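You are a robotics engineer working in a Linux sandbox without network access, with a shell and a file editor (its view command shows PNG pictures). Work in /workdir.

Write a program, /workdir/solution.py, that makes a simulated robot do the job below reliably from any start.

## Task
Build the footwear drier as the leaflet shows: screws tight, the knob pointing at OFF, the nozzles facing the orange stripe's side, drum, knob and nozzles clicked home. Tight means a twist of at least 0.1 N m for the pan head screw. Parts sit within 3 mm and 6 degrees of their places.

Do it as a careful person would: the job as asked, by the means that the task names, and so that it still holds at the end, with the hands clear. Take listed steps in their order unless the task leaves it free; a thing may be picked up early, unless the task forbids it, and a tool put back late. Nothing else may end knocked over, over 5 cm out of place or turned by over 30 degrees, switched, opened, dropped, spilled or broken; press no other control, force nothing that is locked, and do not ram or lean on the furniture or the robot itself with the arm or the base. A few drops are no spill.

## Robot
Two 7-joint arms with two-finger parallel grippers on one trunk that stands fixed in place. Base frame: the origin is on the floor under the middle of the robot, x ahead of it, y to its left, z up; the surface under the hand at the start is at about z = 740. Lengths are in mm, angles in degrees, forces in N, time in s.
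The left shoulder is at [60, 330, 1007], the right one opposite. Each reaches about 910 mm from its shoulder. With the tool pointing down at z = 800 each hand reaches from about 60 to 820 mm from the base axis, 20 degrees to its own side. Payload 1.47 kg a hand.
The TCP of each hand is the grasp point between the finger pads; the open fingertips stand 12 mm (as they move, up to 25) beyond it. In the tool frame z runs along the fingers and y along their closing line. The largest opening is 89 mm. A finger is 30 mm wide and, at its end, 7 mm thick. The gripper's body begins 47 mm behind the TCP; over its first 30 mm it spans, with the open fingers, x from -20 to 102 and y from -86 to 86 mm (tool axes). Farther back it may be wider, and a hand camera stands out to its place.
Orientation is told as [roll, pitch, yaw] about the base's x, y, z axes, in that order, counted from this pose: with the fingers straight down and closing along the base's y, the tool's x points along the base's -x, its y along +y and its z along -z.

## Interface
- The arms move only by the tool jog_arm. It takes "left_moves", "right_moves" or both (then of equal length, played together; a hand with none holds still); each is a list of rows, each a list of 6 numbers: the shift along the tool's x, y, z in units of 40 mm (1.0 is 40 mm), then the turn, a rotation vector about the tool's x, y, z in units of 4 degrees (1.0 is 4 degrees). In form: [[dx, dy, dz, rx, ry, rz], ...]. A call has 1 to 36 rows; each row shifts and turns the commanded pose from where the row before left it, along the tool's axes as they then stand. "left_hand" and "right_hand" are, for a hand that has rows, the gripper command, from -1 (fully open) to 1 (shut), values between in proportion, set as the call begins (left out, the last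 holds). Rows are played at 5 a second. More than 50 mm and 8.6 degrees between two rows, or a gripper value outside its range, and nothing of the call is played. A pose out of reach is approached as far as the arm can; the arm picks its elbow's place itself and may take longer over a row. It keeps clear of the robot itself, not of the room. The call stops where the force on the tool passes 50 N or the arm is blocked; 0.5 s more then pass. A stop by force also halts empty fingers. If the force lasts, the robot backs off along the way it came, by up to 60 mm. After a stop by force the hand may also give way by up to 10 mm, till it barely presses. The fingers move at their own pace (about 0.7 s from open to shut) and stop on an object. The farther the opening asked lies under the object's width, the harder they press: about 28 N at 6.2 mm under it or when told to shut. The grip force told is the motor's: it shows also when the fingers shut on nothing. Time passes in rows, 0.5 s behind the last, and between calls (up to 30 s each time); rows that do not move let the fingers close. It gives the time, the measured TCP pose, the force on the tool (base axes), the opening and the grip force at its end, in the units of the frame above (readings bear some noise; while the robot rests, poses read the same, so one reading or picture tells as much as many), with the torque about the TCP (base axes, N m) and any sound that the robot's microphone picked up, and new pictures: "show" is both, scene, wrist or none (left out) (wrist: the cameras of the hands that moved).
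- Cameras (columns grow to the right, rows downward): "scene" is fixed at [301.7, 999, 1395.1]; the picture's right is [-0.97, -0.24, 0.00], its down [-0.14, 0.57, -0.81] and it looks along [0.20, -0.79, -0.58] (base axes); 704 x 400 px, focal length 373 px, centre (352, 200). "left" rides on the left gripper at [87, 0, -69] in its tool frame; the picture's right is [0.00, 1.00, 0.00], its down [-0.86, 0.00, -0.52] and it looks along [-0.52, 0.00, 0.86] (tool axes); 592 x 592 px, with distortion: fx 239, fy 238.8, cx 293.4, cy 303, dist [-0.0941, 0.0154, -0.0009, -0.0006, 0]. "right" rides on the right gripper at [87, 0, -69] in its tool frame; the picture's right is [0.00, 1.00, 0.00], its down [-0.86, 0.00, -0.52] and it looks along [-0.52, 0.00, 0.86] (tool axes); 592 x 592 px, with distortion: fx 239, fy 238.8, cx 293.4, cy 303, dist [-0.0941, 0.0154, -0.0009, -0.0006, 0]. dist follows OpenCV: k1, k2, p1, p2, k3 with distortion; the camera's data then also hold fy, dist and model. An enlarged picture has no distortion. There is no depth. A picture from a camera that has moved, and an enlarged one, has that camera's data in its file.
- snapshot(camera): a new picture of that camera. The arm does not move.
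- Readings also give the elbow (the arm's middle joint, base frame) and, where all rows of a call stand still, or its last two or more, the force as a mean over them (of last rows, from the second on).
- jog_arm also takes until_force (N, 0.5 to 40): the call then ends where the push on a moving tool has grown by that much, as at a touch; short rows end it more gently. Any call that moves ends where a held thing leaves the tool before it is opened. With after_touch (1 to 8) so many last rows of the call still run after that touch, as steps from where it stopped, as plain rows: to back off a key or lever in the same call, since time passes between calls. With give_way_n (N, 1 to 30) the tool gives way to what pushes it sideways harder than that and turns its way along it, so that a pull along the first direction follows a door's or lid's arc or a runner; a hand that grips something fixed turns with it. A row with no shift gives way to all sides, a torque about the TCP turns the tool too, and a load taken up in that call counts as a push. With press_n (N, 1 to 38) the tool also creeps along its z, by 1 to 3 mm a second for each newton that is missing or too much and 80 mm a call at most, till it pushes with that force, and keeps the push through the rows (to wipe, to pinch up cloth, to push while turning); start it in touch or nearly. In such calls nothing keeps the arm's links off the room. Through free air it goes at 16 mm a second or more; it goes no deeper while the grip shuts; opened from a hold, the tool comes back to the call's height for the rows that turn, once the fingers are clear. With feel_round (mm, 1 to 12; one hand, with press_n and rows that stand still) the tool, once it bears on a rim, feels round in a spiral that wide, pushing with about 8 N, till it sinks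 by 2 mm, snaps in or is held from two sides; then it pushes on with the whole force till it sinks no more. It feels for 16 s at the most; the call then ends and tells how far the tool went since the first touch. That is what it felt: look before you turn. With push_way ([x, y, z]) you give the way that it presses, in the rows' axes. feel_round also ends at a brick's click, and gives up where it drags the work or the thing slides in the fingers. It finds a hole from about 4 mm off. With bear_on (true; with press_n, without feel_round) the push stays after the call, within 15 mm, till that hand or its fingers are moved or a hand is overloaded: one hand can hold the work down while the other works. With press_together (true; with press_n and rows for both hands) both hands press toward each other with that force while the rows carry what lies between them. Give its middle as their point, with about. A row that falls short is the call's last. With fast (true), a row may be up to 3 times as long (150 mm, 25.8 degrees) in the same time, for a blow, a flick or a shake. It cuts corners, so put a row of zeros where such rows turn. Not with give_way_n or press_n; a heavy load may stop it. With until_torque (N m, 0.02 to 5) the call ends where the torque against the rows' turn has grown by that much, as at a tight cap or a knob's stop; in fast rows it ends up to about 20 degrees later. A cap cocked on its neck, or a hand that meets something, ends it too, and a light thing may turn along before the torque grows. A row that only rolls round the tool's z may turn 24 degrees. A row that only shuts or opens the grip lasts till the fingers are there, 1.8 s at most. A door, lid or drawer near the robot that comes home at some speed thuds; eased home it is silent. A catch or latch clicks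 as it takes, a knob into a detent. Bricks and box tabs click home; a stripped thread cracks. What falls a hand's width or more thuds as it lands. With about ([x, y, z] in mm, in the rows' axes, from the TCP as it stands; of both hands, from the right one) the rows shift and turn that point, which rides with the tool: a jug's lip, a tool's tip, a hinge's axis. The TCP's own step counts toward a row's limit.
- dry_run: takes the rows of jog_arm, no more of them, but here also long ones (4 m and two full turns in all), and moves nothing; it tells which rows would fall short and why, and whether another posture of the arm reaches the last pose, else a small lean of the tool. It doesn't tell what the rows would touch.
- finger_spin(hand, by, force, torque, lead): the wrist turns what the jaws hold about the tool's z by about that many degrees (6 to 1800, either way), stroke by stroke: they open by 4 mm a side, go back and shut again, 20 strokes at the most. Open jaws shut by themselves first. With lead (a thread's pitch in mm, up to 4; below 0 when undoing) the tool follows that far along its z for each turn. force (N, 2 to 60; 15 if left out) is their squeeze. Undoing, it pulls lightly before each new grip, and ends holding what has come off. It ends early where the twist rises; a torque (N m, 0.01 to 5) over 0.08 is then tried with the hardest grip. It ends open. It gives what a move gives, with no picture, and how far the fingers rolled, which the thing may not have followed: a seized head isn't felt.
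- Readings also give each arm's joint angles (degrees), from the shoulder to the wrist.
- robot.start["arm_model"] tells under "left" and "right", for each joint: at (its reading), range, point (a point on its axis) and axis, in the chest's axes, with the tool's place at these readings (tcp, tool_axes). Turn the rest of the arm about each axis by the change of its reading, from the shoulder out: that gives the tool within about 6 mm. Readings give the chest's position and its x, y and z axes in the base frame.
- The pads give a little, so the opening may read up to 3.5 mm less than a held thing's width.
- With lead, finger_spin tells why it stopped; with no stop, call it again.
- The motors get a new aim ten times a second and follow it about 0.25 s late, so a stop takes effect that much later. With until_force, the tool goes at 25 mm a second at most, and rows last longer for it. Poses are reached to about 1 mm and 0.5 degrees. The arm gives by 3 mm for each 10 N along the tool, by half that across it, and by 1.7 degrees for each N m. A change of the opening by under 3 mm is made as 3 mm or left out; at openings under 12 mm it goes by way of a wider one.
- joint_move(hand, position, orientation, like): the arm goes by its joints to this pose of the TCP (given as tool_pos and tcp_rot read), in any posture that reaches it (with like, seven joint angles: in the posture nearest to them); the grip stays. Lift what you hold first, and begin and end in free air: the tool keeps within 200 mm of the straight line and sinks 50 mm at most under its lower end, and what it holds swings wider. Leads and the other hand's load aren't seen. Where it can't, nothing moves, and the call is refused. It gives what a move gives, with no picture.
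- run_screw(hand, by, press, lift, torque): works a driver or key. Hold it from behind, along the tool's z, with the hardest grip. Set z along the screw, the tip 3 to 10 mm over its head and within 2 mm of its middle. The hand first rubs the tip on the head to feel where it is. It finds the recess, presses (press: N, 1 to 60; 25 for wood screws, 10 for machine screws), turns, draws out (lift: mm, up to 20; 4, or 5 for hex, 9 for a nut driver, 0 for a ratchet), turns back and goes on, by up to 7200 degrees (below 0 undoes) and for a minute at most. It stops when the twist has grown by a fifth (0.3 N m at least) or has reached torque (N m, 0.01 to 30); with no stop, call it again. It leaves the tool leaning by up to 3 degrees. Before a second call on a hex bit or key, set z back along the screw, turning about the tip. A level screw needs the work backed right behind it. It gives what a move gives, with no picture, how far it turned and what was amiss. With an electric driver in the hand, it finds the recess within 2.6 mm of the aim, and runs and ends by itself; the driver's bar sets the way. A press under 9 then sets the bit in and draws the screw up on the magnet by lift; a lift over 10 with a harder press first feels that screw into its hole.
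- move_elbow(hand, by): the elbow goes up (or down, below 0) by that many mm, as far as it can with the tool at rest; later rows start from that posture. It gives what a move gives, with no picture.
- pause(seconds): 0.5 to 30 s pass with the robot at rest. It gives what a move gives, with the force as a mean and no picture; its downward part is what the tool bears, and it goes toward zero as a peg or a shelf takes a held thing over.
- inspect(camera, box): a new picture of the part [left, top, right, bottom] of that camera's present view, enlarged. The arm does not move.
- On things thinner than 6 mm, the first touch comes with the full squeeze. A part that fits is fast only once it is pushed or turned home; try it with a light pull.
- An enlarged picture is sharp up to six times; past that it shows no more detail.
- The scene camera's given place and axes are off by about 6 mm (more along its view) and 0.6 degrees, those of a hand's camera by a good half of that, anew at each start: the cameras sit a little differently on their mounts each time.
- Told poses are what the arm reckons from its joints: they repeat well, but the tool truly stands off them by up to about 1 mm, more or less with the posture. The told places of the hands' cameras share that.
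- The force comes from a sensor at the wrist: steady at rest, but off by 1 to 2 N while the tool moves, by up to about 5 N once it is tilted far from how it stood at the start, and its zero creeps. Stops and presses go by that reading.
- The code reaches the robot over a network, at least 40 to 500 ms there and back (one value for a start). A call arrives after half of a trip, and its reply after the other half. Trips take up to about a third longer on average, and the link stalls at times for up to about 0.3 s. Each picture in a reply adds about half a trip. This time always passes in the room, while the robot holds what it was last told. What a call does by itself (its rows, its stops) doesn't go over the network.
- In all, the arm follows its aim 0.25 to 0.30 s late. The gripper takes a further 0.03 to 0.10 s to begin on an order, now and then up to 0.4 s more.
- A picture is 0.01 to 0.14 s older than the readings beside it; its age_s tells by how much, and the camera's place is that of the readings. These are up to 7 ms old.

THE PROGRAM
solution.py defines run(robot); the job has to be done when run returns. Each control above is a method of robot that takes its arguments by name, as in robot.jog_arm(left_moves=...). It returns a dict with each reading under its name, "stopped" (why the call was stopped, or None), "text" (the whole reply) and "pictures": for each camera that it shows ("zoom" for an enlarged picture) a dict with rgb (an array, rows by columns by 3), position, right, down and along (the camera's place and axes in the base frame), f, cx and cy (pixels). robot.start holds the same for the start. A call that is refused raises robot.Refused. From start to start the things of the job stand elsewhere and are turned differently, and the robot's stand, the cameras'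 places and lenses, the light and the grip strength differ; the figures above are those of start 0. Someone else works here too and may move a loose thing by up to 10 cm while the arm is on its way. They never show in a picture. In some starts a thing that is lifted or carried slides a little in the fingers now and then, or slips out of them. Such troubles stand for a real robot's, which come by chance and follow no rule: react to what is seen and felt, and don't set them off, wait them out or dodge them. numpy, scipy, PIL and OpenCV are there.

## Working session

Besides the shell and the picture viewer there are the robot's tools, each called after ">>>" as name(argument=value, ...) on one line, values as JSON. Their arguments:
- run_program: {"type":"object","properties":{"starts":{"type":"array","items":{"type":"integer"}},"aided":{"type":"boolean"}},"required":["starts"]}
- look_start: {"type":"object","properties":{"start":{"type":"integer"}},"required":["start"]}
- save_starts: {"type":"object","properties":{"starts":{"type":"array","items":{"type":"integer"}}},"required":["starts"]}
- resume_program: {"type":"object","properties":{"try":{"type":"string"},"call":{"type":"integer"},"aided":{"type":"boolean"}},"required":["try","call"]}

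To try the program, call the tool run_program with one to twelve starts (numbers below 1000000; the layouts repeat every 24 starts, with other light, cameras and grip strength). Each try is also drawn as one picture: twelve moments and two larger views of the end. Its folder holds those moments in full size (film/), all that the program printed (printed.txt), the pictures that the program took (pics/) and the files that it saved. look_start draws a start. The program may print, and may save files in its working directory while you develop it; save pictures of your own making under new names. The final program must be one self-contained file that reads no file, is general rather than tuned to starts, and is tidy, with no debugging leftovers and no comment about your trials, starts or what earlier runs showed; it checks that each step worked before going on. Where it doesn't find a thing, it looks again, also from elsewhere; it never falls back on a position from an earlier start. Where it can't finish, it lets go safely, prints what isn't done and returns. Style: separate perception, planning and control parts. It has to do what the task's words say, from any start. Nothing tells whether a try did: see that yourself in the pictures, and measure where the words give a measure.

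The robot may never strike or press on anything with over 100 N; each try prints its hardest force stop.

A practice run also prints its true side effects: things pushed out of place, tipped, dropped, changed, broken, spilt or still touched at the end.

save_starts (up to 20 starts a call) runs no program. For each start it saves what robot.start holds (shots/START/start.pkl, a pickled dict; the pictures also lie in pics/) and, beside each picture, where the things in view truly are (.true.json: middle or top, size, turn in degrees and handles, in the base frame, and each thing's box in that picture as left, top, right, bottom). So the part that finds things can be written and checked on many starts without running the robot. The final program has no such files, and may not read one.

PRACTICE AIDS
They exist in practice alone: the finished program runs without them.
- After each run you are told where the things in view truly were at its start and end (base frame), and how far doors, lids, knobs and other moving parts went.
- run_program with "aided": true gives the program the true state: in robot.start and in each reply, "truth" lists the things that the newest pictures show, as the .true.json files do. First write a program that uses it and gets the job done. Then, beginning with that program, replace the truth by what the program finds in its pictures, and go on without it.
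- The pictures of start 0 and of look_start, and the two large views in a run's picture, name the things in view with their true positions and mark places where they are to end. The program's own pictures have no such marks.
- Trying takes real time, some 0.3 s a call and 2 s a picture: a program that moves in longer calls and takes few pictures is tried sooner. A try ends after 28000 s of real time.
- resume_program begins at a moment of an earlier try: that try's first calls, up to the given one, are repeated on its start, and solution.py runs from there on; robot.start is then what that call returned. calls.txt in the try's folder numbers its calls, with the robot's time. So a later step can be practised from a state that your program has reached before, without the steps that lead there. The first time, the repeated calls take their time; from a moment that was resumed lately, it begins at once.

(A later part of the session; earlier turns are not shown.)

```bash
cd /workdir; cat dev/src/40_world.py; cat dev/edit.py
```

```text
def upright(pose):
    """The pose set level on the table."""
    return shift(*pose[:2, 3], TABLE) @ turn(Z, heading(pose[:3, 0]))


def away_from(places):
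    """The region that leaves out these places."""
    return lambda points: np.all([norm((points - place)[:, :2], axis=1) > 15 for place in places], axis=0)


def askew(kind, home, like):
    """Poses in which a part may be lodged in its seat, tilted and standing high. One with a front keeps its heading."""
    home = home @ turn(Z, twist_of(inv(home) @ like)[5] * (kind in (KNOB, NOZZLE)))
    for way, tilt in itertools.product(range(0, 360, 90 if len(kind.spins) < len(ROUND) else 45), (1, 2)):
        tilted = turn(bearing(way), tilt * min(8, 300 / kind.shape.radius))
        yield home @ shift(z=-carry(tilted, kind.shape.corners)[:, 2].min()) @ tilted


def dots_on_top(pod, views, others):
    """The scent pod's pose, turned end for end if a close view shows its ring of six dots at the other end."""
    verdicts = []
    for view, (height, side) in itertools.product(views, ((POD.height, 1), (0, -1))):
        rings = carry(pod.pose, lathe(*((radius, height) for radius in (7.5, 8.3, 9)), sides=48))
        sharpness = view.focal[0] / norm(view.eye - pod.heart) * side * unit(view.eye - rings[0]) @ pod.pose[:3, 2]
        if sharpness > 1.2 and view.sees(rings, others).mean() > 0.9:
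            light = np.log(view.sample(view.rgb, rings).mean(1) + 8).reshape(3, -1)
            dotted = np.abs(np.fft.rfft(light)[:, 6]).max() / 48
            verdicts.append((sharpness, side * ((dotted > 0.12) * 1 - (dotted < 0.06))))
    return pod.pose @ about(POD.shape.centre, turn(X, 180 * (max(verdicts, default=(0, 0))[1] < 0)))


class World:
    """What is known of the table top and of the things on it."""

    SURE, LEAST = 0.62, 0.48                    # merits: beyond doubt from afar, and the least to be believed close by
    FAINT = 0.38                                # with less support than this, a base is no longer in its place

    def __init__(self):
        self.things = [Thing(kind) for kind in INVENTORY]
        self.seats, self.edges = [], None

    def all_of(self, kind):
        return [thing for thing in self.things if thing.kind is kind]

    def one(self, kind):
        return self.all_of(kind)[0]

    def besides(self, *left_out):
        """The things that have been found, without the given ones and what rides on these."""
        return [thing for thing in self.things
                if thing.found and not any(thing.rides_on(other) for other in left_out)]

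    def loose(self):
        """The parts that the robot may pick up."""
        return [thing for thing in self.besides()
                if thing.base is None and thing.kind.pinches and thing.kind not in (CASE, DRIVER)]

    def movable(self):
        """The things that stand free on the table, and are large enough to be missed from afar."""
        return [thing for thing in self.besides() if thing.base is None and thing.kind not in (CASE, EASEL, RACK, SCREW)]

    def strays(self):
        """The loose parts that lie in or on the case."""
        back = inv(self.one(CASE).pose)
        return [thing for thing in self.loose() if (np.abs(carry(back, thing.skin())[:, :2]) < (108, 83)).all(1).any()]

    def missing(self):
        """The things that the job needs and whose places are not known."""
        return [thing for thing in self.things if not thing.found and thing.kind not in (EASEL, RACK)]

    def is_covered(self, thing):
        top = carry(thing.pose, thing.kind.height * Z)
        return any(other.hides(top + 400 * Z, top[None] - Z, 0)[0] for other in self.besides() if other is not thing)

    def lose(self, thing):
        """Notes that a thing has fallen, and is to be sought under where it was."""
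        for rider in self.things:
            if rider.base is thing:
                self.lose(rider)
        thing.ride_on(None)
        thing.found = False
        thing.pose = shift(z=-Relief(self.besides(thing)).room(thing.skin()[None], Relief.CLOSE)[0][0]) @ thing.pose

    def inset(self, points):
        """How far points lie within the edge of the table."""
        return -(points[..., :2] @ self.edges[:, :2].T + self.edges[:, 2]).max(-1)

    def outline_table(self, views):
        self.edges = ConvexHull(table_outline(views)).equations

    def blank_room(self, view):
        """Marks what the view shows beyond the table."""
        points = box(np.arange(250, 1300, 10), np.arange(-700, 1150, 10), (TABLE,))
        view.labels[covered(view, points[self.inset(points) > 0]) == 0] = COLOURS.index("beyond")

    def open_ground(self, points):
        """Which points lie over the table and not behind the leaflet."""
        open_ = self.inset(points) > 5
        if self.one(EASEL).found:
            local = carry(inv(self.one(EASEL).pose), points)
            open_ &= (local[:, 0] < 0) | (np.abs(local[:, 1]) > 215)
        return open_

    def search(self, thing, views, region=lambda points: True):
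        return Search(thing.kind, views, self.besides(thing)).best(lambda points: self.open_ground(points) & region(points))

    def discover(self, views, kinds):
        """Takes in the missing things of these kinds that the views show beyond doubt. Screws are too small for that."""
        for thing in self.things:
            if not thing.found and thing.kind in kinds and thing.kind is not SCREW:
                pose, merit = self.search(thing, views)
                if merit > (self.SURE if thing.kind.pinches else self.LEAST):
                    thing.pose, thing.found = pose, True

    def locate(self, thing, views):
        """Fits a loose thing anew in close views, and searches round about if it is not where it was thought to be."""
        if thing.kind is CASE and self.one(PLATE).base is thing:
            return self._locate_closed(thing, self.one(PLATE), views)
        pose, merit = self._sought(thing, views, self.besides(thing))
        confirmed = thing.found and thing.kind is not SCREW and max(gap(pose, thing.pose)) < 3
        thing.found = merit > (self.FAINT if confirmed else self.LEAST)
        if thing.found:
            self._settle(thing, pose, views)
        return merit

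    def _settle(self, thing, pose, views):
        thing.pose = pose
        if thing.kind is POD:
            thing.pose = dots_on_top(thing, views, self.besides(thing))

    def _sought(self, thing, views, known):
        """The best pose for a thing and its merit. The searches grow wider for as long as that merit leaves doubt."""
        kind, former = thing.kind, thing.pose
        if kind is SCREW:
            return self._sought_screw(thing, views, known)
        riders = [Body(other.shape, inv(former) @ other.pose) for other in self.besides()
                  if other is not thing and other.rides_on(thing)]
        search = Search(kind, views, known, riders)

        def within(radius):
            return lambda points: (norm((points - thing.heart)[:, :2], axis=1) < radius) & (self.inset(points) > 0)

        def best_of(poses):
            return max((search.refine(guess, 2.0) for guess in poses), key=lambda result: result[1], default=(former, 0))

        homes = [seat.home @ shift(z=seat.loose) for seat in self.seats if seat.kind is kind and seat.is_open]
        seated = (home @ turn(Z, yaw) for home in homes for yaw in range(0, 360 if len(kind.spins) == 1 else 1, 15))

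        def lodged():
            near = [home for home in homes if norm(carry(home, kind.heart) - carry(pose, kind.heart)) < 25]
            return best_of(guess for home in near for guess in askew(kind, kind.turned_like(home, pose), pose))

        searches = [(1 if kind.shape.radius < 25 else 0.7, lambda: search.best(within(15))),
                    (0.66, lambda: best_of(seated)), (0.62, lambda: search.best(within(150))), (0.75, lodged)]
        if kind in (CASE, PLATE, JIG):
            searches.insert(0, (0.6, lambda: best_of(chase(kind.shape, search.mapped, former, kind is PLATE))))
        if kind not in (CASE, JIG):
            searches.append((0.62, lambda: FallenSearch(kind, views, known).best(within(150))))
        pose, merit = search.refine(former, 2.0)
        for enough, wider in searches:
            if merit < enough:
                other, better = wider()
                other = kind.turned_like(other, former)
                if better > merit + (0.02 if gap(other, pose)[0] < 15 and gap(other, pose)[1] < 30 else 0.06):
                    pose, merit = other, better
        return pose, merit

    def _sought_screw(self, screw, views, known):
        search = ScrewSearch(views, known)
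        if not search.views:
            return screw.pose, 0.0
        pose, merit = search.refine(screw.pose, 1.5) if screw.found else (screw.pose, 0.0)
        other, better = search.best(lambda points: self.inset(points) > 0) if merit < 0.72 else (pose, merit)
        return (other, better) if better > merit + 0.03 else (pose, merit)

    def screw_places(self, screw, view, around):
        """The places near a point that are worth an enlarged view: specks of a screw's colours, and the flat tops of things."""
        def near(points):
            return (norm((points - around)[:, :2], axis=1) < 200) & (self.inset(points) > 0) & view.frames(points, 10)

        known = self.besides(screw)
        places = [carry(pose, SCREW.heart) for pose in Search(SCREW, [view], known).guesses(near)[0][:10]]
        for thing in known:
            if thing.kind.holes:
                points = carry(thing.pose, thing.shape.skin[np.isin(thing.shape.skin[:, 2].round(1), thing.kind.decks)][:200])
                places += list(points[near(points) & view.sees(points, known)])
        return places

    def _locate_closed(self, case, plate, views):
        """Finds the plate, and then whether the case has gone along with it or has stayed behind."""
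        pose, merit = self._sought(plate, views, self.besides(case))
        if merit > self.LEAST:
            under = pose @ inv(plate.local)
            others = [*self.besides(case), Body(PLATE.shape, pose)]
            followed, stayed = (fit(Body(CASE.shape, upright(guess)), views, (2, 2, 0.5, 0.02, 0.02, 1), others)
                                for guess in (under, case.pose))
            if gap(followed[0], under)[0] < 6 and gap(followed[0], under)[1] < 3 and followed[1] > stayed[1] - 0.1:
                case.pose = followed[0]
            else:
                case.pose, plate.base, plate.pose = stayed[0], None, pose
        return merit

    def refit(self, thing, views):
        """Fits a thing anew, and first all that it stands on. Returns False if one of them is not in its place."""
        riders = [other for other in self.besides() if other.base is thing and other.kind not in LEANING]
        others = [other for other in self.besides() if other is not thing and other not in riders]
        if thing.base is None:
            thing.pose = upright(thing.pose)
            close, far = (fit(thing, views, (slip, slip, 0.5, 0.02, 0.02, slip / 2), others, riders=riders, fewest=150)
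                          for slip in (0.8, 2))
            pose, support = far if far[1] > close[1] + 0.05 else close
        elif self.refit(thing.base, views):
            lean = 1.0 if thing.kind in LEANING else 0.02
            spin = 1.0 if len(thing.kind.spins) == 1 else 0.02
            pose, support = fit(thing, views, (0.4, 0.4, 0.3, lean, lean, spin), others, pivot=thing.pose[:3, 3],
                                riders=riders, fewest=40)
        else:
            return False
        if support > self.FAINT:
            thing.pose = pose
        return not 0 < support <= self.FAINT

    def refit_held(self, thing, views):
        """Fits a thing in the hand, where it may have slid down or swung. Returns whether it was seen."""
        hand, others = thing.base, self.besides(thing)
        line, skin = hand.pose[:3, 1], carry(thing.local, thing.shape.skin)
        pinched = skin[np.argsort(np.maximum(np.abs(skin[:, 0]) - 15, np.abs(skin[:, 2] - 6) - 19).clip(0)
                                  - 0.1 * np.abs(skin[:, 1]))[:10]]
        pivot = carry(hand.pose, pinched.mean(0) * (1, 0, 1))

        def fitted(motion, way, leeway):
            side = unit(np.cross(line, way))
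            body = Body(thing.shape, motion @ thing.pose)
            return fit(body, views, leeway, others, np.c_[side, line, np.cross(side, line)], pivot)

        pose, support = fitted(np.eye(4), thing.heart - views[0].eye, (1, 0.4, 0.2, 1, 1, 1))
        step = min(10, np.degrees(8 / thing.shape.radius))
        swings = [shift(z=-slide) @ about(pivot, turn(line, angle)) for slide in (0, 10) for angle in np.arange(-70, 71, step)]
        for enough, motions, leeway in ((1, [np.eye(4)], (1.5, 0.4, 5, 1, 6, 1)), (0.58, swings, (2.5, 0.4, 4, 1, step / 2, 1))):
            if support < enough:
                other, better = max((fitted(motion, -Z, leeway) for motion in motions), key=lambda result: result[1])
                if better > support + 0.06:
                    pose, support = other, better
        if support > self.LEAST:
            self._settle(thing, pose, views)
        return support > self.LEAST

    def measure(self, thing, views):
        """Fits a part that has been put in its seat, but may stand high or askew there. Returns whether it was seen."""
        if not self.refit(thing.base, views):
            return False
        spin, others = 3.0 if len(thing.kind.spins) == 1 else 0.02, self.besides(thing)
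        pose, support = fit(thing, views, (0.5, 0.5, 2.5, 1.5, 1.5, spin), others, pivot=thing.pose[:3, 3])
        if support < 0.72 and not thing.fast and thing.kind is SCREW:
            pose, support = self._sought_screw(thing, views, others)
        elif support < 0.72 and not thing.fast:
            other, better = max((fit(Body(thing.shape, guess), views, (1.5, 1.5, 2, 3, 3, spin), others)
                                 for guess in askew(thing.kind, thing.pose, thing.pose)), key=lambda result: result[1])
            if better > support + 0.08:
                pose, support = other, better
        if support > self.LEAST:
            self._settle(thing, pose, views)
        return support > self.LEAST

    def notice_gone(self, view):
        """Gives up the things in whose places the view shows the bare table."""
        for thing in self.movable():
            skin = thing.skin()[:60]
            if view.frames(skin, 40).all() and norm(thing.heart - view.eye) < 450:
                thing.found = is_one_of(view.sample(view.labels, skin), ["table"]).mean() < 0.6

    def review(self, views):
        """Gives up the things that views of the whole table do not show in their places."""
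        for thing in self.movable():
            pose, merit = Search(thing.kind, views, self.besides(thing)).refine(thing.pose, 2.0)
            thing.found = merit > self.LEAST and gap(pose, thing.pose)[0] < 6
import glob
def _files(p): return [p] if '/' in p else glob.glob('/workdir/dev/src/'+p+'*')+sorted(glob.glob('/workdir/dev/src/*.py'))
def _find(p,a):
    for f in _files(p):
        s=open(f).read()
        if s.count(a)==1: return f,s
        if s.count(a)>1: break
    print('EDIT FAILED',p,s.count(a),repr(a[:150])); return None,None
def edit(p,*pairs):
    for a,b in pairs:
        f,s=_find(p,a)
        if f: open(f,'w').write(s.replace(a,b))
def cut(p,start,end,new):
    f,s=_find(p,start)
    if not f: return
    a=s.index(start); b=s.find(end,a+1) if end else len(s)
    if b<0: return print('CUT END FAILED',repr(end))
    open(f,'w').write(s[:a]+new+s[b:])
```

```bash
cd /workdir; cat dev/src/60_control.py dev/src/70_job.py
```

```text
# ======================================================================================================
# CONTROL
# ======================================================================================================

class Trouble(Exception):
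    """Something has not gone as planned, and may be tried again."""


class Arm:
    """One arm with its gripper and its camera."""

    ROW_UNITS, MOST_ROWS, WIDEST = np.array([40, 40, 40, 4, 4, 4]), 36, 88.8

    def __init__(self, robot, side):
        self.robot, self.side = robot, side
        self.shoulder = np.add(robot.start["chest position"], robot.start["arm_model"][side]["point"][0])
        self.load, self.parked = None, False
        self.snapped, self.bumped = False, False        # whether a click was heard; whether it ran into something
        self.table_hue, self.idle_force = None, 0.0     # how its camera shows the table; what its wrist reads in free air
        self.parking = pointing_down((*self.shoulder[:2] + (260, 130 * np.sign(self.shoulder[1])), TABLE + 360))
        self._read(robot.start)
        self.aim, self.readings = self.pose, 1          # the commanded pose, as judged from so many readings
        picture = robot.start["pictures"][side]
        left, _, right = np.linalg.svd(np.c_[picture["right"], picture["down"], picture["along"]])
        self.mount = inv(self.pose) @ frame(left @ right, picture["position"])

    def _read(self, reply):
        place, angles, self.opening, self.elbow, joints = (
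            reply[f"{self.side}_{name}"] for name in ("tool_pos", "tcp_rot", "opening", "elbow", "joint angles"))
        self.pose = frame(Rotation.from_euler("xyz", angles, degrees=True).as_matrix() @ HAND_DOWN, place)
        self.twist, self.wound_up = joints[6] * np.sign(self.shoulder[1]), abs(joints[0]) > 115
        self.snapped |= "snap" in str(reply.get("heard"))
        return reply

    def _call(self, name, **arguments):
        try:
            return getattr(self.robot, name)(**arguments)
        except self.robot.Refused as refusal:
            raise Trouble(f"{name} was refused: {refusal}") from None

    def _rows(self, poses, stride):
        rows, at = [], self.aim
        for pose in poses:
            distance, angle = gap(at, pose)
            count = max(1, int(np.ceil(max(distance / stride, angle / min(stride, 6), (at - pose)[2, 3] / 14))))
            stops = [between(at, pose, step / count) for step in range(count + 1)]
            rows += [twist_of(inv(a) @ b) / self.ROW_UNITS for a, b in zip(stops, stops[1:])]
            at = pose
        return rows

    def _jog(self, poses=(), stride=30, still=0, opening=None, **options):
        """Plays rows through the poses and then some that stand still. Returns why it was stopped, if it was."""
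        rows = np.round(self._rows(poses, stride) + [np.zeros(6)] * still, 5)
        if opening is not None:
            options[f"{self.side}_hand"] = float(np.clip(1 - 2 * opening / self.WIDEST, -1, 1))
        for part in np.array_split(rows, np.ceil(len(rows) / self.MOST_ROWS)):
            stopped = self._read(self._call("jog_arm", **{f"{self.side}_moves": part.tolist()}, **options))["stopped"]
            if stopped:
                break
        aim = poses[-1] if len(poses) else self.aim
        distance, angle = gap(aim, self.pose)
        if stopped or "press_n" in options or distance > 2 or angle > 1:
            self.aim, self.readings = self.pose, 1
        elif len(poses):
            self.readings = min(self.readings + 1, 5)
            self.aim = between(aim, self.pose, 1 / self.readings)
        if self.load is not None and self.is_empty() and opening is None:
            raise Trouble(f"the {self.load.kind.name} slipped out of the fingers")
        return stopped

    def is_empty(self):
        return self.opening < 1.5 and self.load.kind is not CASE

    def move(self, *poses, stride=30, **options):
        """Goes through the poses in free air, and makes sure of the last."""
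        for path in (poses, poses[-1:], poses[-1:]):
            stopped = self._jog(path, stride, **options)
            distance, angle = gap(self.pose, poses[-1])
            if stopped or distance > 25:
                break
            if distance < 1.5 and angle < 1:
                return
        if stopped or distance > 3.5 or angle > 2:
            self.bumped |= bool(stopped) and "left the tool" not in stopped
            raise Trouble(f"the {self.side} arm fell {distance:.0f} mm short ({stopped or 'out of reach'})")

    def rise(self, height, stride=30):
        self.move(shift(z=height) @ self.aim, stride=stride)

    def touch(self, pose, force, stride):
        """Goes toward the pose until it meets with a force. Returns whether it did."""
        return bool(self._jog([pose], stride, until_force=force))

    def wipe(self, pose, force):
        """Goes to the pose while bearing on what is under the fingers."""
        self._jog([pose], 3, press_n=force)

    def press(self, force, seconds):
        """Bears straight down, giving way to the sides."""
        self._jog(still=round(5 * seconds), press_n=min(force + max(self.idle_force, 0), 38),
                  push_way=np.round(-self.pose[2, :3], 4).tolist(), give_way_n=1 if force < 8 else 2)

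    def ease(self):
        """Takes the force off after pressing."""
        self.press(1.5, 2)

    def set_opening(self, opening):
        self._jog(still=1 if opening == 0 else 3, opening=opening)

    def pause(self):
        return self._read(self._call("pause", seconds=0.5))

    def raise_elbow(self):
        """Brings the elbow back up, where it has sunk. Returns whether the arm then stands as planned."""
        planned = Posture(self.shoulder, self.pose[None]).elbow[0]
        if planned[2] - self.elbow[2] > 15:
            self._read(self._call("move_elbow", hand=self.side, by=float(planned[2] - self.elbow[2])))
        return norm(planned - self.elbow) < 150

    def unwind(self, pose):
        """Goes up, and then by the joints to an upright pose, with the elbow up and the wrist untwisted."""
        hanging = 0 if self.load is None else self.pose[2, 3] - self.load.corners()[:, 2].min()
        self._jog([shift(z=max(0, pose[2, 3] + hanging - self.pose[2, 3])) @ self.pose])
        like = [-np.sign(self.shoulder[1]) * heading(pose[:3, 3] - self.shoulder), -25, 0, 120, 0, 80, 0]
        angles = Rotation.from_matrix(pose[:3, :3] @ HAND_DOWN).as_euler("xyz", degrees=True)
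        self._read(self._call("joint_move", hand=self.side, position=(pose[:3, 3] + hanging * Z).tolist(),
                              orientation=angles.tolist(), like=like))
        self.aim, self.readings = self.pose, 1

    def run_screw(self, torque):
        """Turns the screw under the held screwdriver. Returns why it stopped, if it did."""
        reply = self._read(self._call("run_screw", hand=self.side, by=3600, press=10, lift=4, torque=torque))
        self.aim, self.readings = self.pose, 1
        return reply["stopped"]

    def look(self):
        """The whole picture of the hand's camera, once the arm is at rest."""
        self.idle_force = self.pause()[f"{self.side}_mean force"][2]
        picture = self._call("snapshot", camera=self.side)["pictures"][self.side]
        return View(picture, self.pose @ self.mount, [Body(hand_shape(round(self.opening)), self.pose)])

    def enlarge(self, view, points):
        """The part of the present view that shows the points, enlarged; none if that is most of the view."""
        pixels = view.project(points)
        low, high = pixels.min(0) - 12, pixels.max(0) + 12
        half = max((high - low).max() / 2, view.size[0] / 12 + 1)
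        if half > view.size[0] / 3:
            return []
        middle = np.clip((low + high) / 2, half, np.array(view.size) - 1 - half)
        picture = self._call("inspect", camera=self.side, box=np.r_[middle - half, middle + half].astype(int).tolist())
        return [View(picture["pictures"]["zoom"], view.pose, view.screens, points.mean(0))]


# ======================================================================================================
# JOB
# ======================================================================================================

class Job:
    """The leaflet's steps. Each can be taken up again from wherever it was left."""

    TRIES = 8

    def __init__(self, robot):
        self.world = World()
        self.hands = Hands(robot, self.world)
        case = self.world.one(CASE)
        motor = Seat(MOTOR, case, shift(0, 12, FLOOR), entry=7.5)
        drum = Seat(DRUM, motor, shift(z=23), entry=9, loose=1)
        heaters = [Seat(HEATER, case, shift(x, 0, FLOOR), entry=14) for x in (-58, 58)]
        air_filter = Seat(FILTER, case, shift(0, 60, FLOOR), entry=14.5)
        timer = Seat(TIMER, case, shift(0, -48, FLOOR), entry=9)
        plate = Seat(PLATE, case, shift(z=LEDGE), entry=7)
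        screws = [Seat(SCREW, plate, shift(*at, -10), entry=16, loose=6, let_go=12) for at in SCREW_HOLES]
        pod = Seat(POD, plate, shift(0, 45, 6), entry=9)
        knob = Seat(KNOB, timer, shift(z=LEDGE + 7.7 - FLOOR), entry=13, loose=0.9)
        pipes = [Seat(LONG_PIPE if at[1] > 0 else SHORT_PIPE, plate, shift(*at, 6), entry=24) for at in SOCKETS]
        nozzles = [Seat(NOZZLE, pipe, shift(z=pipe.kind.height - 14), entry=14, loose=4.8) for pipe in reversed(pipes)]
        self.steps = [
            ("find the parts", self.take_stock, [None]),
            ("set the case within reach", self.bring_case_near, [None]),
            ("put the motor in its ring", self.install, [motor]),
            ("click the drum on the motor", self.snap_on, [drum]),
            ("put the heaters in", self.install, heaters),
            ("put the filter and the timer in", self.install, [air_filter, timer]),
            ("check the inside", self.check_inside, [None]),
            ("put the plate on", self.install, [plate]),
            ("put the screws in their holes", self.install, screws),
            ("tighten the screws", self.tighten, screws),
            ("put the screwdriver back", self.install, [self.hands.holster]),
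            ("put the scent pod in", self.install, [pod]),
            ("click the knob on, pointing at OFF", self.snap_on, [knob]),
            ("put the pipes in", self.install, pipes),
            ("click the nozzles on, facing the stripe", self.snap_on, nozzles),
            ("check the drier", self.check_last, [None])]
        self.inner_seats = [motor, drum, *heaters, air_filter, timer]
        self.outer_seats = [plate, *screws, pod, knob, *pipes, *nozzles]
        self.world.seats = [*self.inner_seats, *self.outer_seats, self.hands.holster]

    def run(self):
        """Goes through the steps. After trouble it looks what is amiss and starts over, passing what is still done."""
        troubles, at = collections.Counter(), None
        while True:
            try:
                if troubles:
                    self.recover(thorough=troubles[at] in (3, 6))
                for text, step, seats in self.steps:
                    for seat in seats:
                        at = text, seat
                        self.do(step, seat)
                print("The footwear drier is built.")
                break
            except Trouble as trouble:
                troubles[at] += 1
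                if troubles[at] >= self.TRIES:
                    print(f"Stopped, as {trouble}. Not done: {'; '.join(self.left_to_do(at[0]))}.")
                    break
        self.stand_clear()

    @staticmethod
    def do(step, seat):
        return step() if seat is None else step(seat)

    def left_to_do(self, failed):
        """The step that has failed, and those whose parts are not in place or not fast."""
        return [text for text, step, seats in self.steps if text == failed or step == self.check_last or any(
            seat is not None and not (seat.is_filled and (seat.thing.fast or step == self.install)) for seat in seats)]

    def recover(self, thorough):
        """Empties the hands and checks the work. After a bump, or if asked to, it checks the whole table."""
        hands, world = self.hands, self.world
        thorough |= hands.back_off()
        for arm in hands.arms:
            hands.free(arm)
        if thorough and world.edges is not None:
            world.review(hands.later_survey())
        if world.one(CASE).found:
            hands.check(world.one(CASE), self.outer_seats if self.is_closed() else self.inner_seats)
        if hands.holster.is_filled and world.one(JIG).found and self.is_closed():
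            hands.check(world.one(JIG), [hands.holster])

    def is_closed(self):
        """Whether the plate lies on the case, well or badly."""
        return self.world.one(PLATE).found and self.world.one(PLATE).heart[2] > TABLE + 30

    def check_inside(self):
        if not self.is_closed():
            self.check(self.world.one(CASE), self.inner_seats)

    def check_last(self):
        self.check(self.world.one(JIG), [self.hands.holster])
        self.check(self.world.one(CASE), self.outer_seats)
        for seat in self.outer_seats:
            if seat.kind in (KNOB, NOZZLE):
                self.hands.straighten(seat)

    def check(self, stand, seats):
        self.hands.check(stand, seats)
        for seat in seats:
            if not seat.is_filled:
                raise Trouble(f"the {seat.kind.name} has left its seat")

    def stand_clear(self):
        self.hands.back_off()
        for arm in self.hands.arms:
            for action in (self.hands.free, self.hands.free, self.hands.park):
                with contextlib.suppress(Trouble):
                    action(arm)

    def take_stock(self):
        if self.world.edges is None:
            self.hands.track_down(self.hands.first_survey())
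        self.hands.find_missing()

    def carry_out(self, move, seat=None):
        if isinstance(move, Stroke):
            self.hands.nudge(move)
        elif self.hands.grasp(move):
            move.thing.fast = False
            self.hands.deliver(move, seat)

    def bring_case_near(self):
        """Draws the case to where the left hand can stand upright over all of it, after clearing the way."""
        hands, arm = self.hands, self.hands.arms[0]
        for _ in range(0 if self.is_closed() else 14):
            hands.find_missing()
            path, blockers = case_place(self.world, arm.shoulder)
            if gap(path[0], path[-1])[0] < 1 and gap(path[0], path[-1])[1] < 1:
                return
            if blockers:
                keep_out = [Body(CASE.shape, pose) for pose in path]
                move = next(filter(None, (hands.planner(thing).aside(keep_out) for thing in blockers)), None)
            else:
                move = plan_drag(self.world, arm, path, hands.shunned)
            if move is None:
                return
            if blockers:
                self.carry_out(move)
            elif hands.grasp(move):
                hands.drag(arm, path)

    def install(self, seat):
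        """Brings a part to its seat, by way of the table and after clearing the way where that is needed."""
        hands, last = self.hands, None
        for arm in () if seat.is_filled else hands.arms:
            hands.free(arm)
        for _ in range(12):
            if seat.is_filled:
                return
            hands.find_missing()
            strays, parts = self.world.strays(), [thing for thing in self.world.all_of(seat.kind) if thing.base is None]
            parts.sort(key=lambda part: (part not in strays, part is not last, part.pose[2, 2] < 0.9,
                                         norm(part.heart - seat.home[:3, 3])))
            for part in parts:
                if seat.holds(part):
                    return seat.take(part)
            move = next(filter(None, self.moves_toward(seat, parts, strays)), None)
            if move is None:
                for part in parts:
                    hands.examine(part)
                raise Trouble(f"no way is found to bring the {seat.kind.name} to its seat")
            last = move.thing if move.thing in parts else last
            self.carry_out(move, seat)
        raise Trouble(f"the {seat.kind.name} has not come to its seat")

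    def moves_toward(self, seat, parts, strays):
        """Plans for the next move, the most wanted first. What lies astray on the drier goes before all else."""
        hands, world = self.hands, self.world
        for stray in strays:
            planner = hands.planner(stray)
            yield planner.toward(seat.target, seat.rise) if stray in parts else planner.aside()
        for stray in strays:
            yield plan_stroke(world, stray, hands.arms, hands.shunned)
        for part in parts:
            yield hands.planner(part).toward(seat.target, seat.rise)
        for part in parts:
            yield plan_clearing(world, part, hands.arms, hands.shunned, seat.target, seat.rise)
        for part in parts:
            yield plan_stroke(world, part, hands.arms, hands.shunned)

    def snap_on(self, seat):
        self.install(seat)
        if not seat.thing.fast:
            self.hands.click(seat)
        if seat.kind in (KNOB, NOZZLE):
            self.hands.straighten(seat)

    def tighten(self, seat):
        """Takes the screwdriver from behind, anew if it has swung in the fingers, and drives the screw home."""
        hands, driver = self.hands, self.world.one(DRIVER)
        for _ in range(5):
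            if seat.thing.fast:
                return
            if driver.base not in hands.arms or angle_between(driver.local[:3, 2], -Z) > 1.5:
                self.install(hands.holster)
            over_head = seat.home @ shift(z=seat.loose + SCREW.height + 6)
            move = hands.planner(driver, grips=Grips([pointing_down((0, 0, 180))], [32], [0])).direct(over_head, 20)
            if move is None:
                raise Trouble("the screwdriver cannot be brought over the screw")
            if driver.base is move.arm or hands.grasp(move):
                hands.drive(move, seat)
        raise Trouble("the screw does not get tight")


def run(robot):
    Job(robot).run()
```

```bash
cd /workdir; grep -n "^def \|^class \|    def " dev/src/35_search.py dev/src/50_planning.py dev/src/25_kinds.py | cut -c1-170; sed -n '/^class ScrewSearch/,$p' dev/src/35_search.py
```

```text
dev/src/35_search.py:12:def is_one_of(labels, colours):
dev/src/35_search.py:17:def hues_of(view):
dev/src/35_search.py:23:def table_hue(views):
dev/src/35_search.py:31:def label_colours(view, table):
dev/src/35_search.py:49:def covered(view, *clouds):
dev/src/35_search.py:59:def silhouette(body, view):
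dev/src/35_search.py:63:def grown(mask, pixels):
dev/src/35_search.py:67:def blurred(field, pixels):
dev/src/35_search.py:71:def explained(view, things):
dev/src/35_search.py:88:class Search:
dev/src/35_search.py:91:    def __init__(self, kind, views, known, riders=()):
dev/src/35_search.py:98:    def _free(self, view):
dev/src/35_search.py:104:    def _worth(self, colours):
dev/src/35_search.py:111:    def _mean(self, maps, points):
dev/src/35_search.py:119:    def score(self, poses, detail):
dev/src/35_search.py:133:    def _likely(self, hearts, most):
dev/src/35_search.py:143:    def _resting(self, spots):
dev/src/35_search.py:156:    def _climb(self, poses, step):
dev/src/35_search.py:166:    def _distinct(self, poses, scores, most):
dev/src/35_search.py:179:    def _fits_in(self, pose):
dev/src/35_search.py:186:    def refine(self, pose, slip):
dev/src/35_search.py:195:    def _merit(self, pose, support):
dev/src/35_search.py:209:    def fields(self):
dev/src/35_search.py:212:    def _own_edges(self, poses, level, detail=60):
dev/src/35_search.py:222:    def _spots(self, region, step):
dev/src/35_search.py:226:    def guesses(self, region):
dev/src/35_search.py:238:    def best(self, region):
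dev/src/35_search.py:245:class EdgeField:
dev/src/35_search.py:250:    def __init__(self, view, known=()):
dev/src/35_search.py:262:    def score(self, poses, points, ways, level):
dev/src/35_search.py:270:def ascend(rate, pose, pivot, spread, trials):
dev/src/35_search.py:280:def orientations(kind):
dev/src/35_search.py:290:class FallenSearch(Search):
dev/src/35_search.py:295:    def __init__(self, kind, views, known):
dev/src/35_search.py:301:    def _hovering(self, poses, detail):
dev/src/35_search.py:305:    def _rate(self, poses, level):
dev/src/35_search.py:309:    def guesses(self, region):
dev/src/35_search.py:332:    def _is_borne(self, pose, slack):
dev/src/35_search.py:340:    def refine(self, pose, slip):
dev/src/35_search.py:352:def ripples(view, fine, coarse):
dev/src/35_search.py:358:def fine_detail(view, known):
dev/src/35_search.py:376:def stripes(view):
dev/src/35_search.py:383:class ScrewSearch(Search):
dev/src/35_search.py:391:    def __init__(self, views, known):
dev/src/35_search.py:399:    def score(self, poses, detail):
dev/src/35_search.py:404:    def _likely(self, hearts, most):
dev/src/35_search.py:410:    def _on_floors(self, region):
dev/src/35_search.py:419:    def _in_holes(self):
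dev/src/35_search.py:425:    def guesses(self, region):
dev/src/35_search.py:428:    def refine(self, pose, slip):
dev/src/35_search.py:440:    def _merit(self, pose, support, sunk=0):
dev/src/35_search.py:459:def chase(shape, views, former, tilting):
dev/src/35_search.py:465:    def rate(poses, level, detail=200):
dev/src/35_search.py:478:def table_outline(views):
dev/src/50_planning.py:11:def pointing_down(place, yaw=180, lean=0):
dev/src/50_planning.py:16:def excess(value, easy, limit):
dev/src/50_planning.py:22:def dots(a, b):
dev/src/50_planning.py:26:class Posture:
dev/src/50_planning.py:31:    def __init__(self, shoulder, tools):
dev/src/50_planning.py:53:    def strain(self, lenient=0):
dev/src/50_planning.py:59:    def cost(self):
dev/src/50_planning.py:62:    def links(self):
dev/src/50_planning.py:69:def hand_cloud(opening, shut_to=None):
dev/src/50_planning.py:84:def lowering_cost(relief, tools, cloud):
dev/src/50_planning.py:95:def free_ground(relief, world):
dev/src/50_planning.py:103:def curve(shoulder, start, end, long_way, bulge):
dev/src/50_planning.py:120:def route(shoulder, relief, start, end, points, twist=None):
dev/src/50_planning.py:138:def load_points(kind, grip):
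dev/src/50_planning.py:143:class Grips:
dev/src/50_planning.py:149:    def __init__(self, poses, widths, costs):
dev/src/50_planning.py:154:    def of(cls, kind):
dev/src/50_planning.py:169:def pick_opening(width):
dev/src/50_planning.py:173:def release_opening(width):
dev/src/50_planning.py:181:class Planner:
dev/src/50_planning.py:186:    def __init__(self, world, thing, arms, shunned=(), grips=None, ignored=()):
dev/src/50_planning.py:198:    def rate(self, arm, poses, rise, picking=False, wanted=True):
dev/src/50_planning.py:219:    def can_pick(self, arm):
dev/src/50_planning.py:223:    def can_pick_any(self, arm):
dev/src/50_planning.py:226:    def _move(self, arm, goals, places, rise):
dev/src/50_planning.py:239:    def _spots(self, arms, keep_out=()):
dev/src/50_planning.py:253:    def _stands(self, arm, spot, wanted, picking=False):
dev/src/50_planning.py:259:    def _set_down(self, arm, spot, sequels):
dev/src/50_planning.py:269:    def _sequels(self, arm, spot, seats):
dev/src/50_planning.py:279:    def aside(self, keep_out=()):
dev/src/50_planning.py:285:    def anyhow(self):
dev/src/50_planning.py:294:    def direct(self, home, rise):
dev/src/50_planning.py:301:    def toward(self, home, rise):
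dev/src/50_planning.py:320:def cheapest(moves):
dev/src/50_planning.py:324:def plan_clearing(world, thing, arms, shunned, home, rise):
dev/src/50_planning.py:342:def plan_stroke(world, thing, arms, shunned):
dev/src/50_planning.py:373:def case_place(world, shoulder):
dev/src/50_planning.py:406:def plan_drag(world, arm, path, shunned):
dev/src/50_planning.py:420:def plan_press(arms, relief, point):
dev/src/50_planning.py:429:def plan_view(arms, world, thing, earlier=()):
dev/src/25_kinds.py:3:class Kind:
dev/src/25_kinds.py:15:    def __init__(self, name, shape, colours, spins=(np.eye(4),), downs=(-Z,), odd_downs=(), pinches=(), decks=(),
dev/src/25_kinds.py:23:    def _rests(self, down):
dev/src/25_kinds.py:30:    def levelled(self, pose):
dev/src/25_kinds.py:35:    def is_at_rest(self, pose, degrees=8):
dev/src/25_kinds.py:38:    def turned_like(self, pose, other):
dev/src/25_kinds.py:45:def spins_of(count):
dev/src/25_kinds.py:49:def across(width, *heights, line=Y, cost=0.0):
dev/src/25_kinds.py:53:def pipe_kind(name, length, colours):
dev/src/25_kinds.py:103:class Thing(Body):
dev/src/25_kinds.py:106:    def __init__(self, kind):
dev/src/25_kinds.py:112:    def pose(self):
dev/src/25_kinds.py:116:    def pose(self, pose):
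dev/src/25_kinds.py:120:    def heart(self):
dev/src/25_kinds.py:123:    def ride_on(self, base):
dev/src/25_kinds.py:128:    def corners(self):
dev/src/25_kinds.py:131:    def rides_on(self, other):
class ScrewSearch(Search):
    """Looks for a screw in enlarged views, in which it shows as a patch of fine detail with a striped shank."""

    SHANK = box((0,), (0,), np.arange(2, 15, 2))
    PARTS = [solid.skin(2.5) for solid in SCREW.shape.solids]
    LEANS = np.array([turn(Z, yaw) @ turn(Y, tilt) @ shift(z=tilt / 10 - 7.5)
                      for tilt in (13, 25, 40, 55, 68) for yaw in range(0, 360, 20)])

    def __init__(self, views, known):
        super().__init__(SCREW, [view for view in views if view.subject is not None], known)
        self.mapped, self.details = self.views, [fine_detail(view, known) for view in self.views]
        self.skin = [blurred(detail + 0.5j * (1 + np.abs(detail)), 0.7 * view.scale)
                     for view, detail in zip(self.views, self.details)]
        self.stripes = [stripes(view) for view in self.views]
        self.holes = [(carry(thing.pose, np.array(mouth)), depths) for thing in known for mouth, depths in thing.kind.holes]

    def score(self, poses, detail):
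        starts, ends = (carry_all(poses, self.SHANK + step * Z) for step in (0, 1))
        thread = [view.sample_along(field, starts, ends).real.mean(1) for view, field in zip(self.views, self.stripes)]
        return self._mean(self.skin, carry_all(poses, SCREW.shape.skin[:detail])) + 0.5 * np.mean(thread, axis=0)

    def _likely(self, hearts, most):
        worth = self._mean(self.skin, hearts[:, None])
        ring = self._mean(self.skin, hearts[:, None] + lathe((14, 0), sides=12))
        best = np.argsort(ring - worth)[:most]
        return hearts[best[worth[best] > 0]]

    def _on_floors(self, region):
        spots = self._spots(region, 1.5)
        poses = self._resting(spots[self.views[-1].frames(spots, -300)])
        if len(poses):
            poses, scores = self._climb(self._distinct(poses, self.score(poses, 60), 24), 2)
            possible = [self._fits_in(pose) for pose in poses]
            poses = self._distinct(poses[possible], scores[possible], 10)
        return [*poses, *(about(carry(pose, SCREW.shape.centre), turn(Z, 180)) @ pose for pose in poses[:4])]

    def _in_holes(self):
        for mouth, depths in self.holes:
            for poses in (moved(np.eye(4), mouth - np.outer(depths, Z)), moved(self.LEANS, mouth)):
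                scores = self.score(poses, 60)
                yield from poses[np.argsort(-scores)[:min(10, (scores > 0.3).sum())]]

    def guesses(self, region):
        return [*self._on_floors(region), *self._in_holes()], 1.5

    def refine(self, pose, slip):
        """In a hole a screw can only lean or sink. Elsewhere it seldom stands on its tip or on its head."""
        for mouth, _ in self.holes:
            local = carry(inv(pose), mouth)
            if norm(local[:2]) < 1.5 and 0 < local[2] < 18:
                upright = pose[2, 2] > 0.995
                leeway = (0.6, 0.6, 1) + (1 if upright else 7,) * 3
                pose, support = fit(Body(SCREW.shape, pose), self.views, leeway, self.known, pivot=mouth)
                return pose, self._merit(pose, support, local[2]) + 0.04 * upright
        pose, merit = super().refine(pose, slip)
        return pose, merit - 0.1 * (abs(pose[2, 2]) > 0.9)

    def _merit(self, pose, support, sunk=0):
        """Its edges must be in view, its patch must end round about it, and its shank must be striped."""
        parts, verdicts = [carry(pose, part[part[:, 2] >= min(sunk, 16)]) for part in self.PARTS], []
        for view, detail, field in zip(self.views, self.details, self.stripes):
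            seen = [view.sees(part, self.known) for part in parts]
            shown = covered(view, *(part[some] for part, some in zip(parts, seen)))
            if shown.any():
                ring = grown(shown, round(3.5 * view.scale)) & ~grown(shown, round(view.scale))
                across = np.cross(pose[:3, 2], np.cross(unit(view.eye - pose[:3, 3]), pose[:3, 2]))
                crest = carry(pose, self.SHANK) + 2.9 * unit(across)
                thread = view.sample_along(field, crest, crest + pose[:3, 2]).real - 0.4 * norm(across)
                thread *= norm(across) * view.sees(crest, [*self.known, Body(SCREW.shape, pose)])
                verdicts.append((np.concatenate(seen).mean(), detail[shown > 0].mean() - 1 - np.mean(detail[ring] > 0), thread.mean()))
        if not verdicts:
            return 0.0
        in_view, patch, thread = np.transpose(verdicts)
        return support * min(1, in_view.max() / 0.7) + 0.2 * patch.mean() + 0.25 * thread.mean()


def chase(shape, views, former, tilting):
    """Likely poses of a large thing that has been pushed by up to 12 cm, and perhaps tilted, from its upper rims."""
    rims = np.random.default_rng(0).permutation(shape.edges[shape.creases & (np.abs(shape.edges[:, 5]) < 0.1)])
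    rims = rims[~Body(shape, np.eye(4)).hides(1e4 * Z, rims[:, :3])]
    fields = [EdgeField(view) for view in views]

    def rate(poses, level, detail=200):
        return sum(field.score(poses, rims[:detail, :3], rims[:detail, 3:6], level) for field in fields)

    steps = box(np.arange(-120, 121, 8), np.arange(-120, 121, 8), (0, 14)[:1 + tilting])
    turned = np.array([about(carry(former, shape.centre), turn(Z, yaw)) @ former for yaw in range(-48, 49, 4)])
    poses = shifted(turned, steps[norm(steps[:, :2], axis=1) < 125])
    scores = rate(poses, 0, 100)
    for _ in range(8):
        pose = poses[scores.argmax()]
        scores[np.abs((poses - pose)[:, :2] / (0.12, 0.12, 1, 14)).max((1, 2)) < 1] = -np.inf
        yield ascend(rate, pose, shape.centre, (8, 8, 9 * tilting, 6 * tilting, 6 * tilting, 4), 300)[0]


def table_outline(views):
    """The corners of the table top, seen from above."""
    xs, ys = np.arange(150, 1400, 6), np.arange(-800, 1300, 6)
    points = box(xs, ys, (TABLE,))
    bare = sum(view.sample(is_one_of(view.labels, ["table", "shade"]), points) for view in views) > 0
    bare = cv2.morphologyEx(bare.reshape(len(xs), -1).astype(np.uint8), cv2.MORPH_OPEN, np.ones((9, 9), np.uint8))
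    _, parts, sizes, _ = cv2.connectedComponentsWithStats(bare)
    large = 1 + np.flatnonzero(sizes[1:, 4] > 0.1 * sizes[1:, 4].max())
    return cv2.boxPoints(cv2.minAreaRect(points[np.isin(parts.ravel(), large), :2].astype(np.float32)))
```

```bash
cd /workdir; cat dev/src/25_kinds.py; cat /tmp/why.py; ls /tmp/*.py
```

```text
class Kind:
    """What is known of one sort of thing.

    colours   the colour labels that it mostly shows; also, those that it shows here and there
    spins     the turns that leave it as it is
    downs     its directions that point down where it can be set on the table; odd_downs, where else it may rest
    pinches   where fingers can take it: (point between them, their closing line, width, cost)
    decks     the heights of its flat tops, on which other things may lie
    marks     points on or beside it that show other colours, and these colours
    holes     the mouths of its holes in which a screw can stand, and how deep the screw's tip may be in them
    """

    def __init__(self, name, shape, colours, spins=(np.eye(4),), downs=(-Z,), odd_downs=(), pinches=(), decks=(),
                 marks=None, also="", holes=()):
        self.name, self.shape, self.colours, self.also = name, shape, colours.split(), also.split()
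        self.spins, self.pinches, self.decks, self.marks, self.holes = np.array(spins), pinches, decks, marks, holes
        self.heart, self.height = shape.skin.mean(0), shape.corners[:, 2].max()
        self.stands = [self._rests(down) for down in downs]
        self.rests = np.vstack(self.stands + [self._rests(down) for down in odd_downs])

    def _rests(self, down):
        """The poses in which it rests with that direction down and its heart over the origin, at every heading."""
        rest = swing(down, -Z)
        rest = shift(*-carry(rest, self.heart)[:2], -carry(rest, self.shape.corners)[:, 2].min()) @ rest
        alike = sum(np.allclose(spin[:3, :3] @ down, down) for spin in self.spins)
        return np.array([turn(Z, yaw) @ rest for yaw in np.arange(0, 360 / alike - 1, 15)])

    def levelled(self, pose):
        """The pose turned about the heart till it is tilted like the nearest one in which the thing rests on level ground."""
        ups = (self.rests[:, None, 2:3, :3] @ self.spins[:, :3, :3]).reshape(-1, 3) @ pose[:3, :3].T
        return about(carry(pose, self.heart), swing(ups[ups[:, 2].argmax()], Z)) @ pose

    def is_at_rest(self, pose, degrees=8):
        return gap(pose, self.levelled(pose))[1] < degrees

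    def turned_like(self, pose, other):
        """Of the poses that look the same as the given one, the one that is turned most like the other."""
        poses = pose @ self.spins
        pose = poses[np.argmax((poses[:, :3, :3] * other[:3, :3]).sum((1, 2)))]
        return pose @ turn(Z, twist_of(inv(pose) @ other)[5]) if len(self.spins) >= len(ROUND) else pose


def spins_of(count):
    return [turn(Z, 360 * k / count) for k in range(count)]


def across(width, *heights, line=Y, cost=0.0):
    return [((0, 0, height), line, width, cost) for height in heights]


def pipe_kind(name, length, colours):
    spins = [spin @ about((0, 0, length / 2), turn(X, flip)) for flip in (0, 180) for spin in ROUND]
    return Kind(name, pipe_shape(length), colours, spins, odd_downs=[X], also="dark",
                pinches=across(26, length - 20) + across(26, length - 8, length - 45, cost=0.4))


ROUND = spins_of(24)
CASE = Kind("case", case_shape(), "dark grey", decks=[FLOOR], also="pale", pinches=[
    *(((x, y, 48), Y, 4, 0) for x in (-60, 0, 60) for y in (-83, 83)),
    *(((x, y, 48), X, 4, 0) for x in (-108, 108) for y in (-40, 40))])
PLATE = Kind("plate", plate_shape(), "pale grey", decks=[6], also="dark red", holes=[((*at, 6), (10, 13, 16)) for at in SCREW_HOLES],
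             pinches=[((0, 45, 11), Y, 38, 0)] + [((x, y, 20), unit((x, y, 0)), 37, 3.0) for x, y in SOCKETS])
MOTOR = Kind("motor", Shape([peg(18, 0, 21, bevel=1), peg(2, 21, 31)], spacing=1.5), "pale grey dark shade", ROUND, (-Z, X),
             pinches=across(36, 15))
DRUM = Kind("drum", drum_shape(), "yellow", ROUND, (-Z, X, Z), pinches=across(52, 9))
HEATER = Kind("heater", heater_shape(), "red grey dark pale shade", spins_of(2), (-Z, X, Y),
              pinches=across(50, 28) + across(22, 28, line=X, cost=0.3), marks=(box((-7, 7), (-22, 22), (5, 20, 35)), "red"))
FILTER = Kind("filter", Shape([block(70, 8, 0, 41, bevel=1)], spacing=1.5), "green pale grey", spins_of(2), (-Z, Y),
              pinches=across(70, 29, line=X) + across(8, 31, cost=0.3) + [((0, y, 29), X, 70, 0.5) for y in (-2, 2)],
              marks=(box((-33, 0, 33), (0,), (3, 20, 39)), "green"))
TIMER = Kind("timer", Shape([block(40, 40, 0, 33.5, bevel=0.8), peg(3, 33.5, 63)], spacing=1.5), "blue", spins_of(4),
             (-Z, X), pinches=across(40, 23))
POD = Kind("pod", Shape([peg(15, 0, 24, bevel=2)], spacing=1.5), "purple", ROUND, (-Z, X), [Z],
           across(30, 17) + across(30, 7, cost=0.5))
KNOB = Kind("knob", knob_shape(), "dark grey", downs=(-Z, X, -X), odd_downs=(Z, Y, -Y),
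            pinches=[((0, 0, 8), bearing(angle), 31.8, 0) for angle in range(0, 180, 15)],
            marks=(box((0,), (3, 5, 7, 9, 11), (17,)), "pale grey"))
SCREW_DOWN = unit((1, 0, -0.19))                # a screw lies on the rims of its head and of its tip
SCREW = Kind("screw", screw_shape(), "grey dark pale shade", ROUND, [SCREW_DOWN], (-Z, Z), across(11, 18) + [
    ((-0.8, 0, 11), turn(SCREW_DOWN, skew)[:3, 1], width, 3.0)
    for skew, width in ((30, 16), (60, 20), (90, 20), (120, 20), (150, 16))])
PIPES = LONG_PIPE, SHORT_PIPE = pipe_kind("long pipe", 160, "dark"), pipe_kind("short pipe", 100, "pale grey")
NOZZLE = Kind("nozzle", nozzle_shape(), "orange wood", downs=(-Z, bearing(-4.6), bearing(184.6)),
              odd_downs=((0, 0.05, 1), Y, (0, -0.73, -0.68), (0, -0.98, 0.19)),
              pinches=across(33, 16, 26, line=X) + [((0, -10, 21.5), Y, 53, 0.5), ((0, 0, 7), Y, 33, 1.5),
                                                    ((0, -24, 32.7), X, 26.5, 1.5), ((0, 0, 23), Z, 46, 2.0)])
DRIVER = Kind("screwdriver", driver_shape(), "yellow dark", ROUND, [X], [-Z], across(32, 180))
JIG = Kind("jig", jig_shape(), "wood orange", decks=[11.5, 19.7], also="pale red yellow",
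           holes=[((*at, 19.7), (8.2,)) for at in JIG_HOLES])
RACK = Kind("rack", Shape([block(250, 60, 0, 10)] + [peg(9, 10, 32, (x, 0), 2) for x in (-96, -32, 32, 96)]),
            "wood orange", spins_of(2), decks=[10])
EASEL = Kind("leaflet", easel_shape(), "pale grey", also="dark table blue purple red green yellow wood orange", marks=(np.vstack([
    box((-10, -30), np.linspace(-200, 200, 9), (0,)), box((0, 10, 20), (-240, -224, 224, 240), (0,))]), "table shade"))
EASEL.rests = np.array([turn(Z, yaw) @ EASEL.rests[0] for yaw in range(-40, 41, 8)])      # it faces the robot

LEANING = (*PIPES, DRIVER)                      # these have play in their seats
INVENTORY = [EASEL, CASE, PLATE, RACK, JIG, DRIVER, *[LONG_PIPE] * 2, *[SHORT_PIPE] * 2, *[NOZZLE] * 4, *[HEATER] * 2,
             FILTER, TIMER, DRUM, POD, MOTOR, KNOB, *[SCREW] * 2]


class Thing(Body):
    """A thing of the job. One that is built in, or held, rides on its base."""

    def __init__(self, kind):
        self.kind, self.shape = kind, kind.shape
        self.base, self.local, self.found = None, None, False
        self.fast = False                       # whether it has been clicked or screwed home

    @property
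    def pose(self):
        return self.local if self.base is None else self.base.pose @ self.local

    @pose.setter
    def pose(self, pose):
        self.local = pose if self.base is None else inv(self.base.pose) @ pose

    @property
    def heart(self):
        return carry(self.pose, self.kind.heart)

    def ride_on(self, base):
        pose = self.pose
        self.base = base
        self.pose = pose

    def corners(self):
        return carry(self.pose, self.shape.corners)

    def rides_on(self, other):
        return self is other or (isinstance(self.base, Thing) and self.base.rides_on(other))
exec(open('/workdir/dev/replay.py').read())
def why(W,t,arms):
    P=Planner(W,t,arms); g=P.grips; arm=arms[0]
    poses=P.starts; ups=poses[:,2,:3]
    slant,sink=ups@g.poses[:,:3,1].T,-ups@g.poses[:,:3,2].T
    w,k=np.nonzero((np.abs(slant)<.2)&(sink>.42)); tools=poses[w]@g.poses[k]
    low=Posture(arm.shoulder,tools); c=np.maximum(low.cost(),Posture(arm.shoulder,moved(tools,70*Z)).cost())
    lk=P.around.room(low.links(),Relief.FOREARM)[0]>0
    print(t.kind.name,r1(t.heart),'cands',len(tools),'posture ok',np.isfinite(c).sum(),'links ok',(np.isfinite(c)&lk).sum(),'picks',[np.isfinite(P.picks[a]).sum() for a in arms])
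    ok=np.flatnonzero(np.isfinite(c)&lk); res=[]
    for i in ok:
        pts,m=hand_cloud(pick_opening(g.widths[k[i]]),round(g.widths[k[i]])); p=carry(tools[i],pts)
        rooms=[P.around.room(p[m==j][None],j)[0][0] for j in (1,2,3)]
        res.append((min(rooms),rooms,g.widths[k[i]],angle_between(tools[i][:3,2],-Z),c[i]))
    res.sort(key=lambda r:-r[0])
    for r in res[:5]: print('   ',r1(r[1]),r[2],'lean %.0f cost %.1f'%r[3:])
    print('  stroke',plan_stroke(W,t,arms,[]) is not None)
if __name__=='__main__':
  for a in sys.argv[1:]:
    run,n=a.split(':'); W,t,v,truth,arms=replay(run,int(n),'locate'); W.locate(t,v); why(W,t,arms)
/tmp/10_geometry.py
/tmp/20_models.py
/tmp/25_kinds.py
/tmp/30_fit.py
/tmp/35_search.py
/tmp/40_world.py
/tmp/50_planning.py
/tmp/60_control.py
/tmp/65_skills.py
/tmp/70_job.py
/tmp/a.py
/tmp/busy.py
/tmp/c1.py
/tmp/cal.py
/tmp/cal2.py
/tmp/cal3.py
/tmp/col.py
/tmp/dbg.py
/tmp/det.py
/tmp/drv.py
/tmp/e1.py
/tmp/e10.py
/tmp/e11.py
/tmp/e2.py
/tmp/e3.py
/tmp/e4.py
/tmp/e5.py
/tmp/e6.py
/tmp/e7.py
/tmp/e8.py
/tmp/e9.py
/tmp/exp1.py
/tmp/exp_acc.py
/tmp/fa.py
/tmp/fp.py
/tmp/fp2.py
/tmp/fp3.py
/tmp/fp4.py
/tmp/k.py
/tmp/loc.py
/tmp/m.py
/tmp/m1.py
/tmp/m10.py
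/tmp/m2.py
/tmp/m3.py
/tmp/m4.py
/tmp/m5.py
/tmp/m6.py
/tmp/m7.py
/tmp/m8.py
/tmp/m9.py
/tmp/ortho.py
/tmp/parts.py
/tmp/plan.py
/tmp/pod.py
/tmp/reg1.py
/tmp/reg2.py
/tmp/reg3.py
/tmp/scr.py
/tmp/ss.py
/tmp/st.py
/tmp/sum.py
/tmp/t.py
/tmp/t1.py
/tmp/t10.py
/tmp/t2.py
/tmp/t3.py
/tmp/t4.py
/tmp/t5.py
/tmp/t6.py
/tmp/t7.py
/tmp/t8.py
/tmp/t9.py
/tmp/top.py
/tmp/v.py
/tmp/v2.py
/tmp/w.py
/tmp/why.py
```

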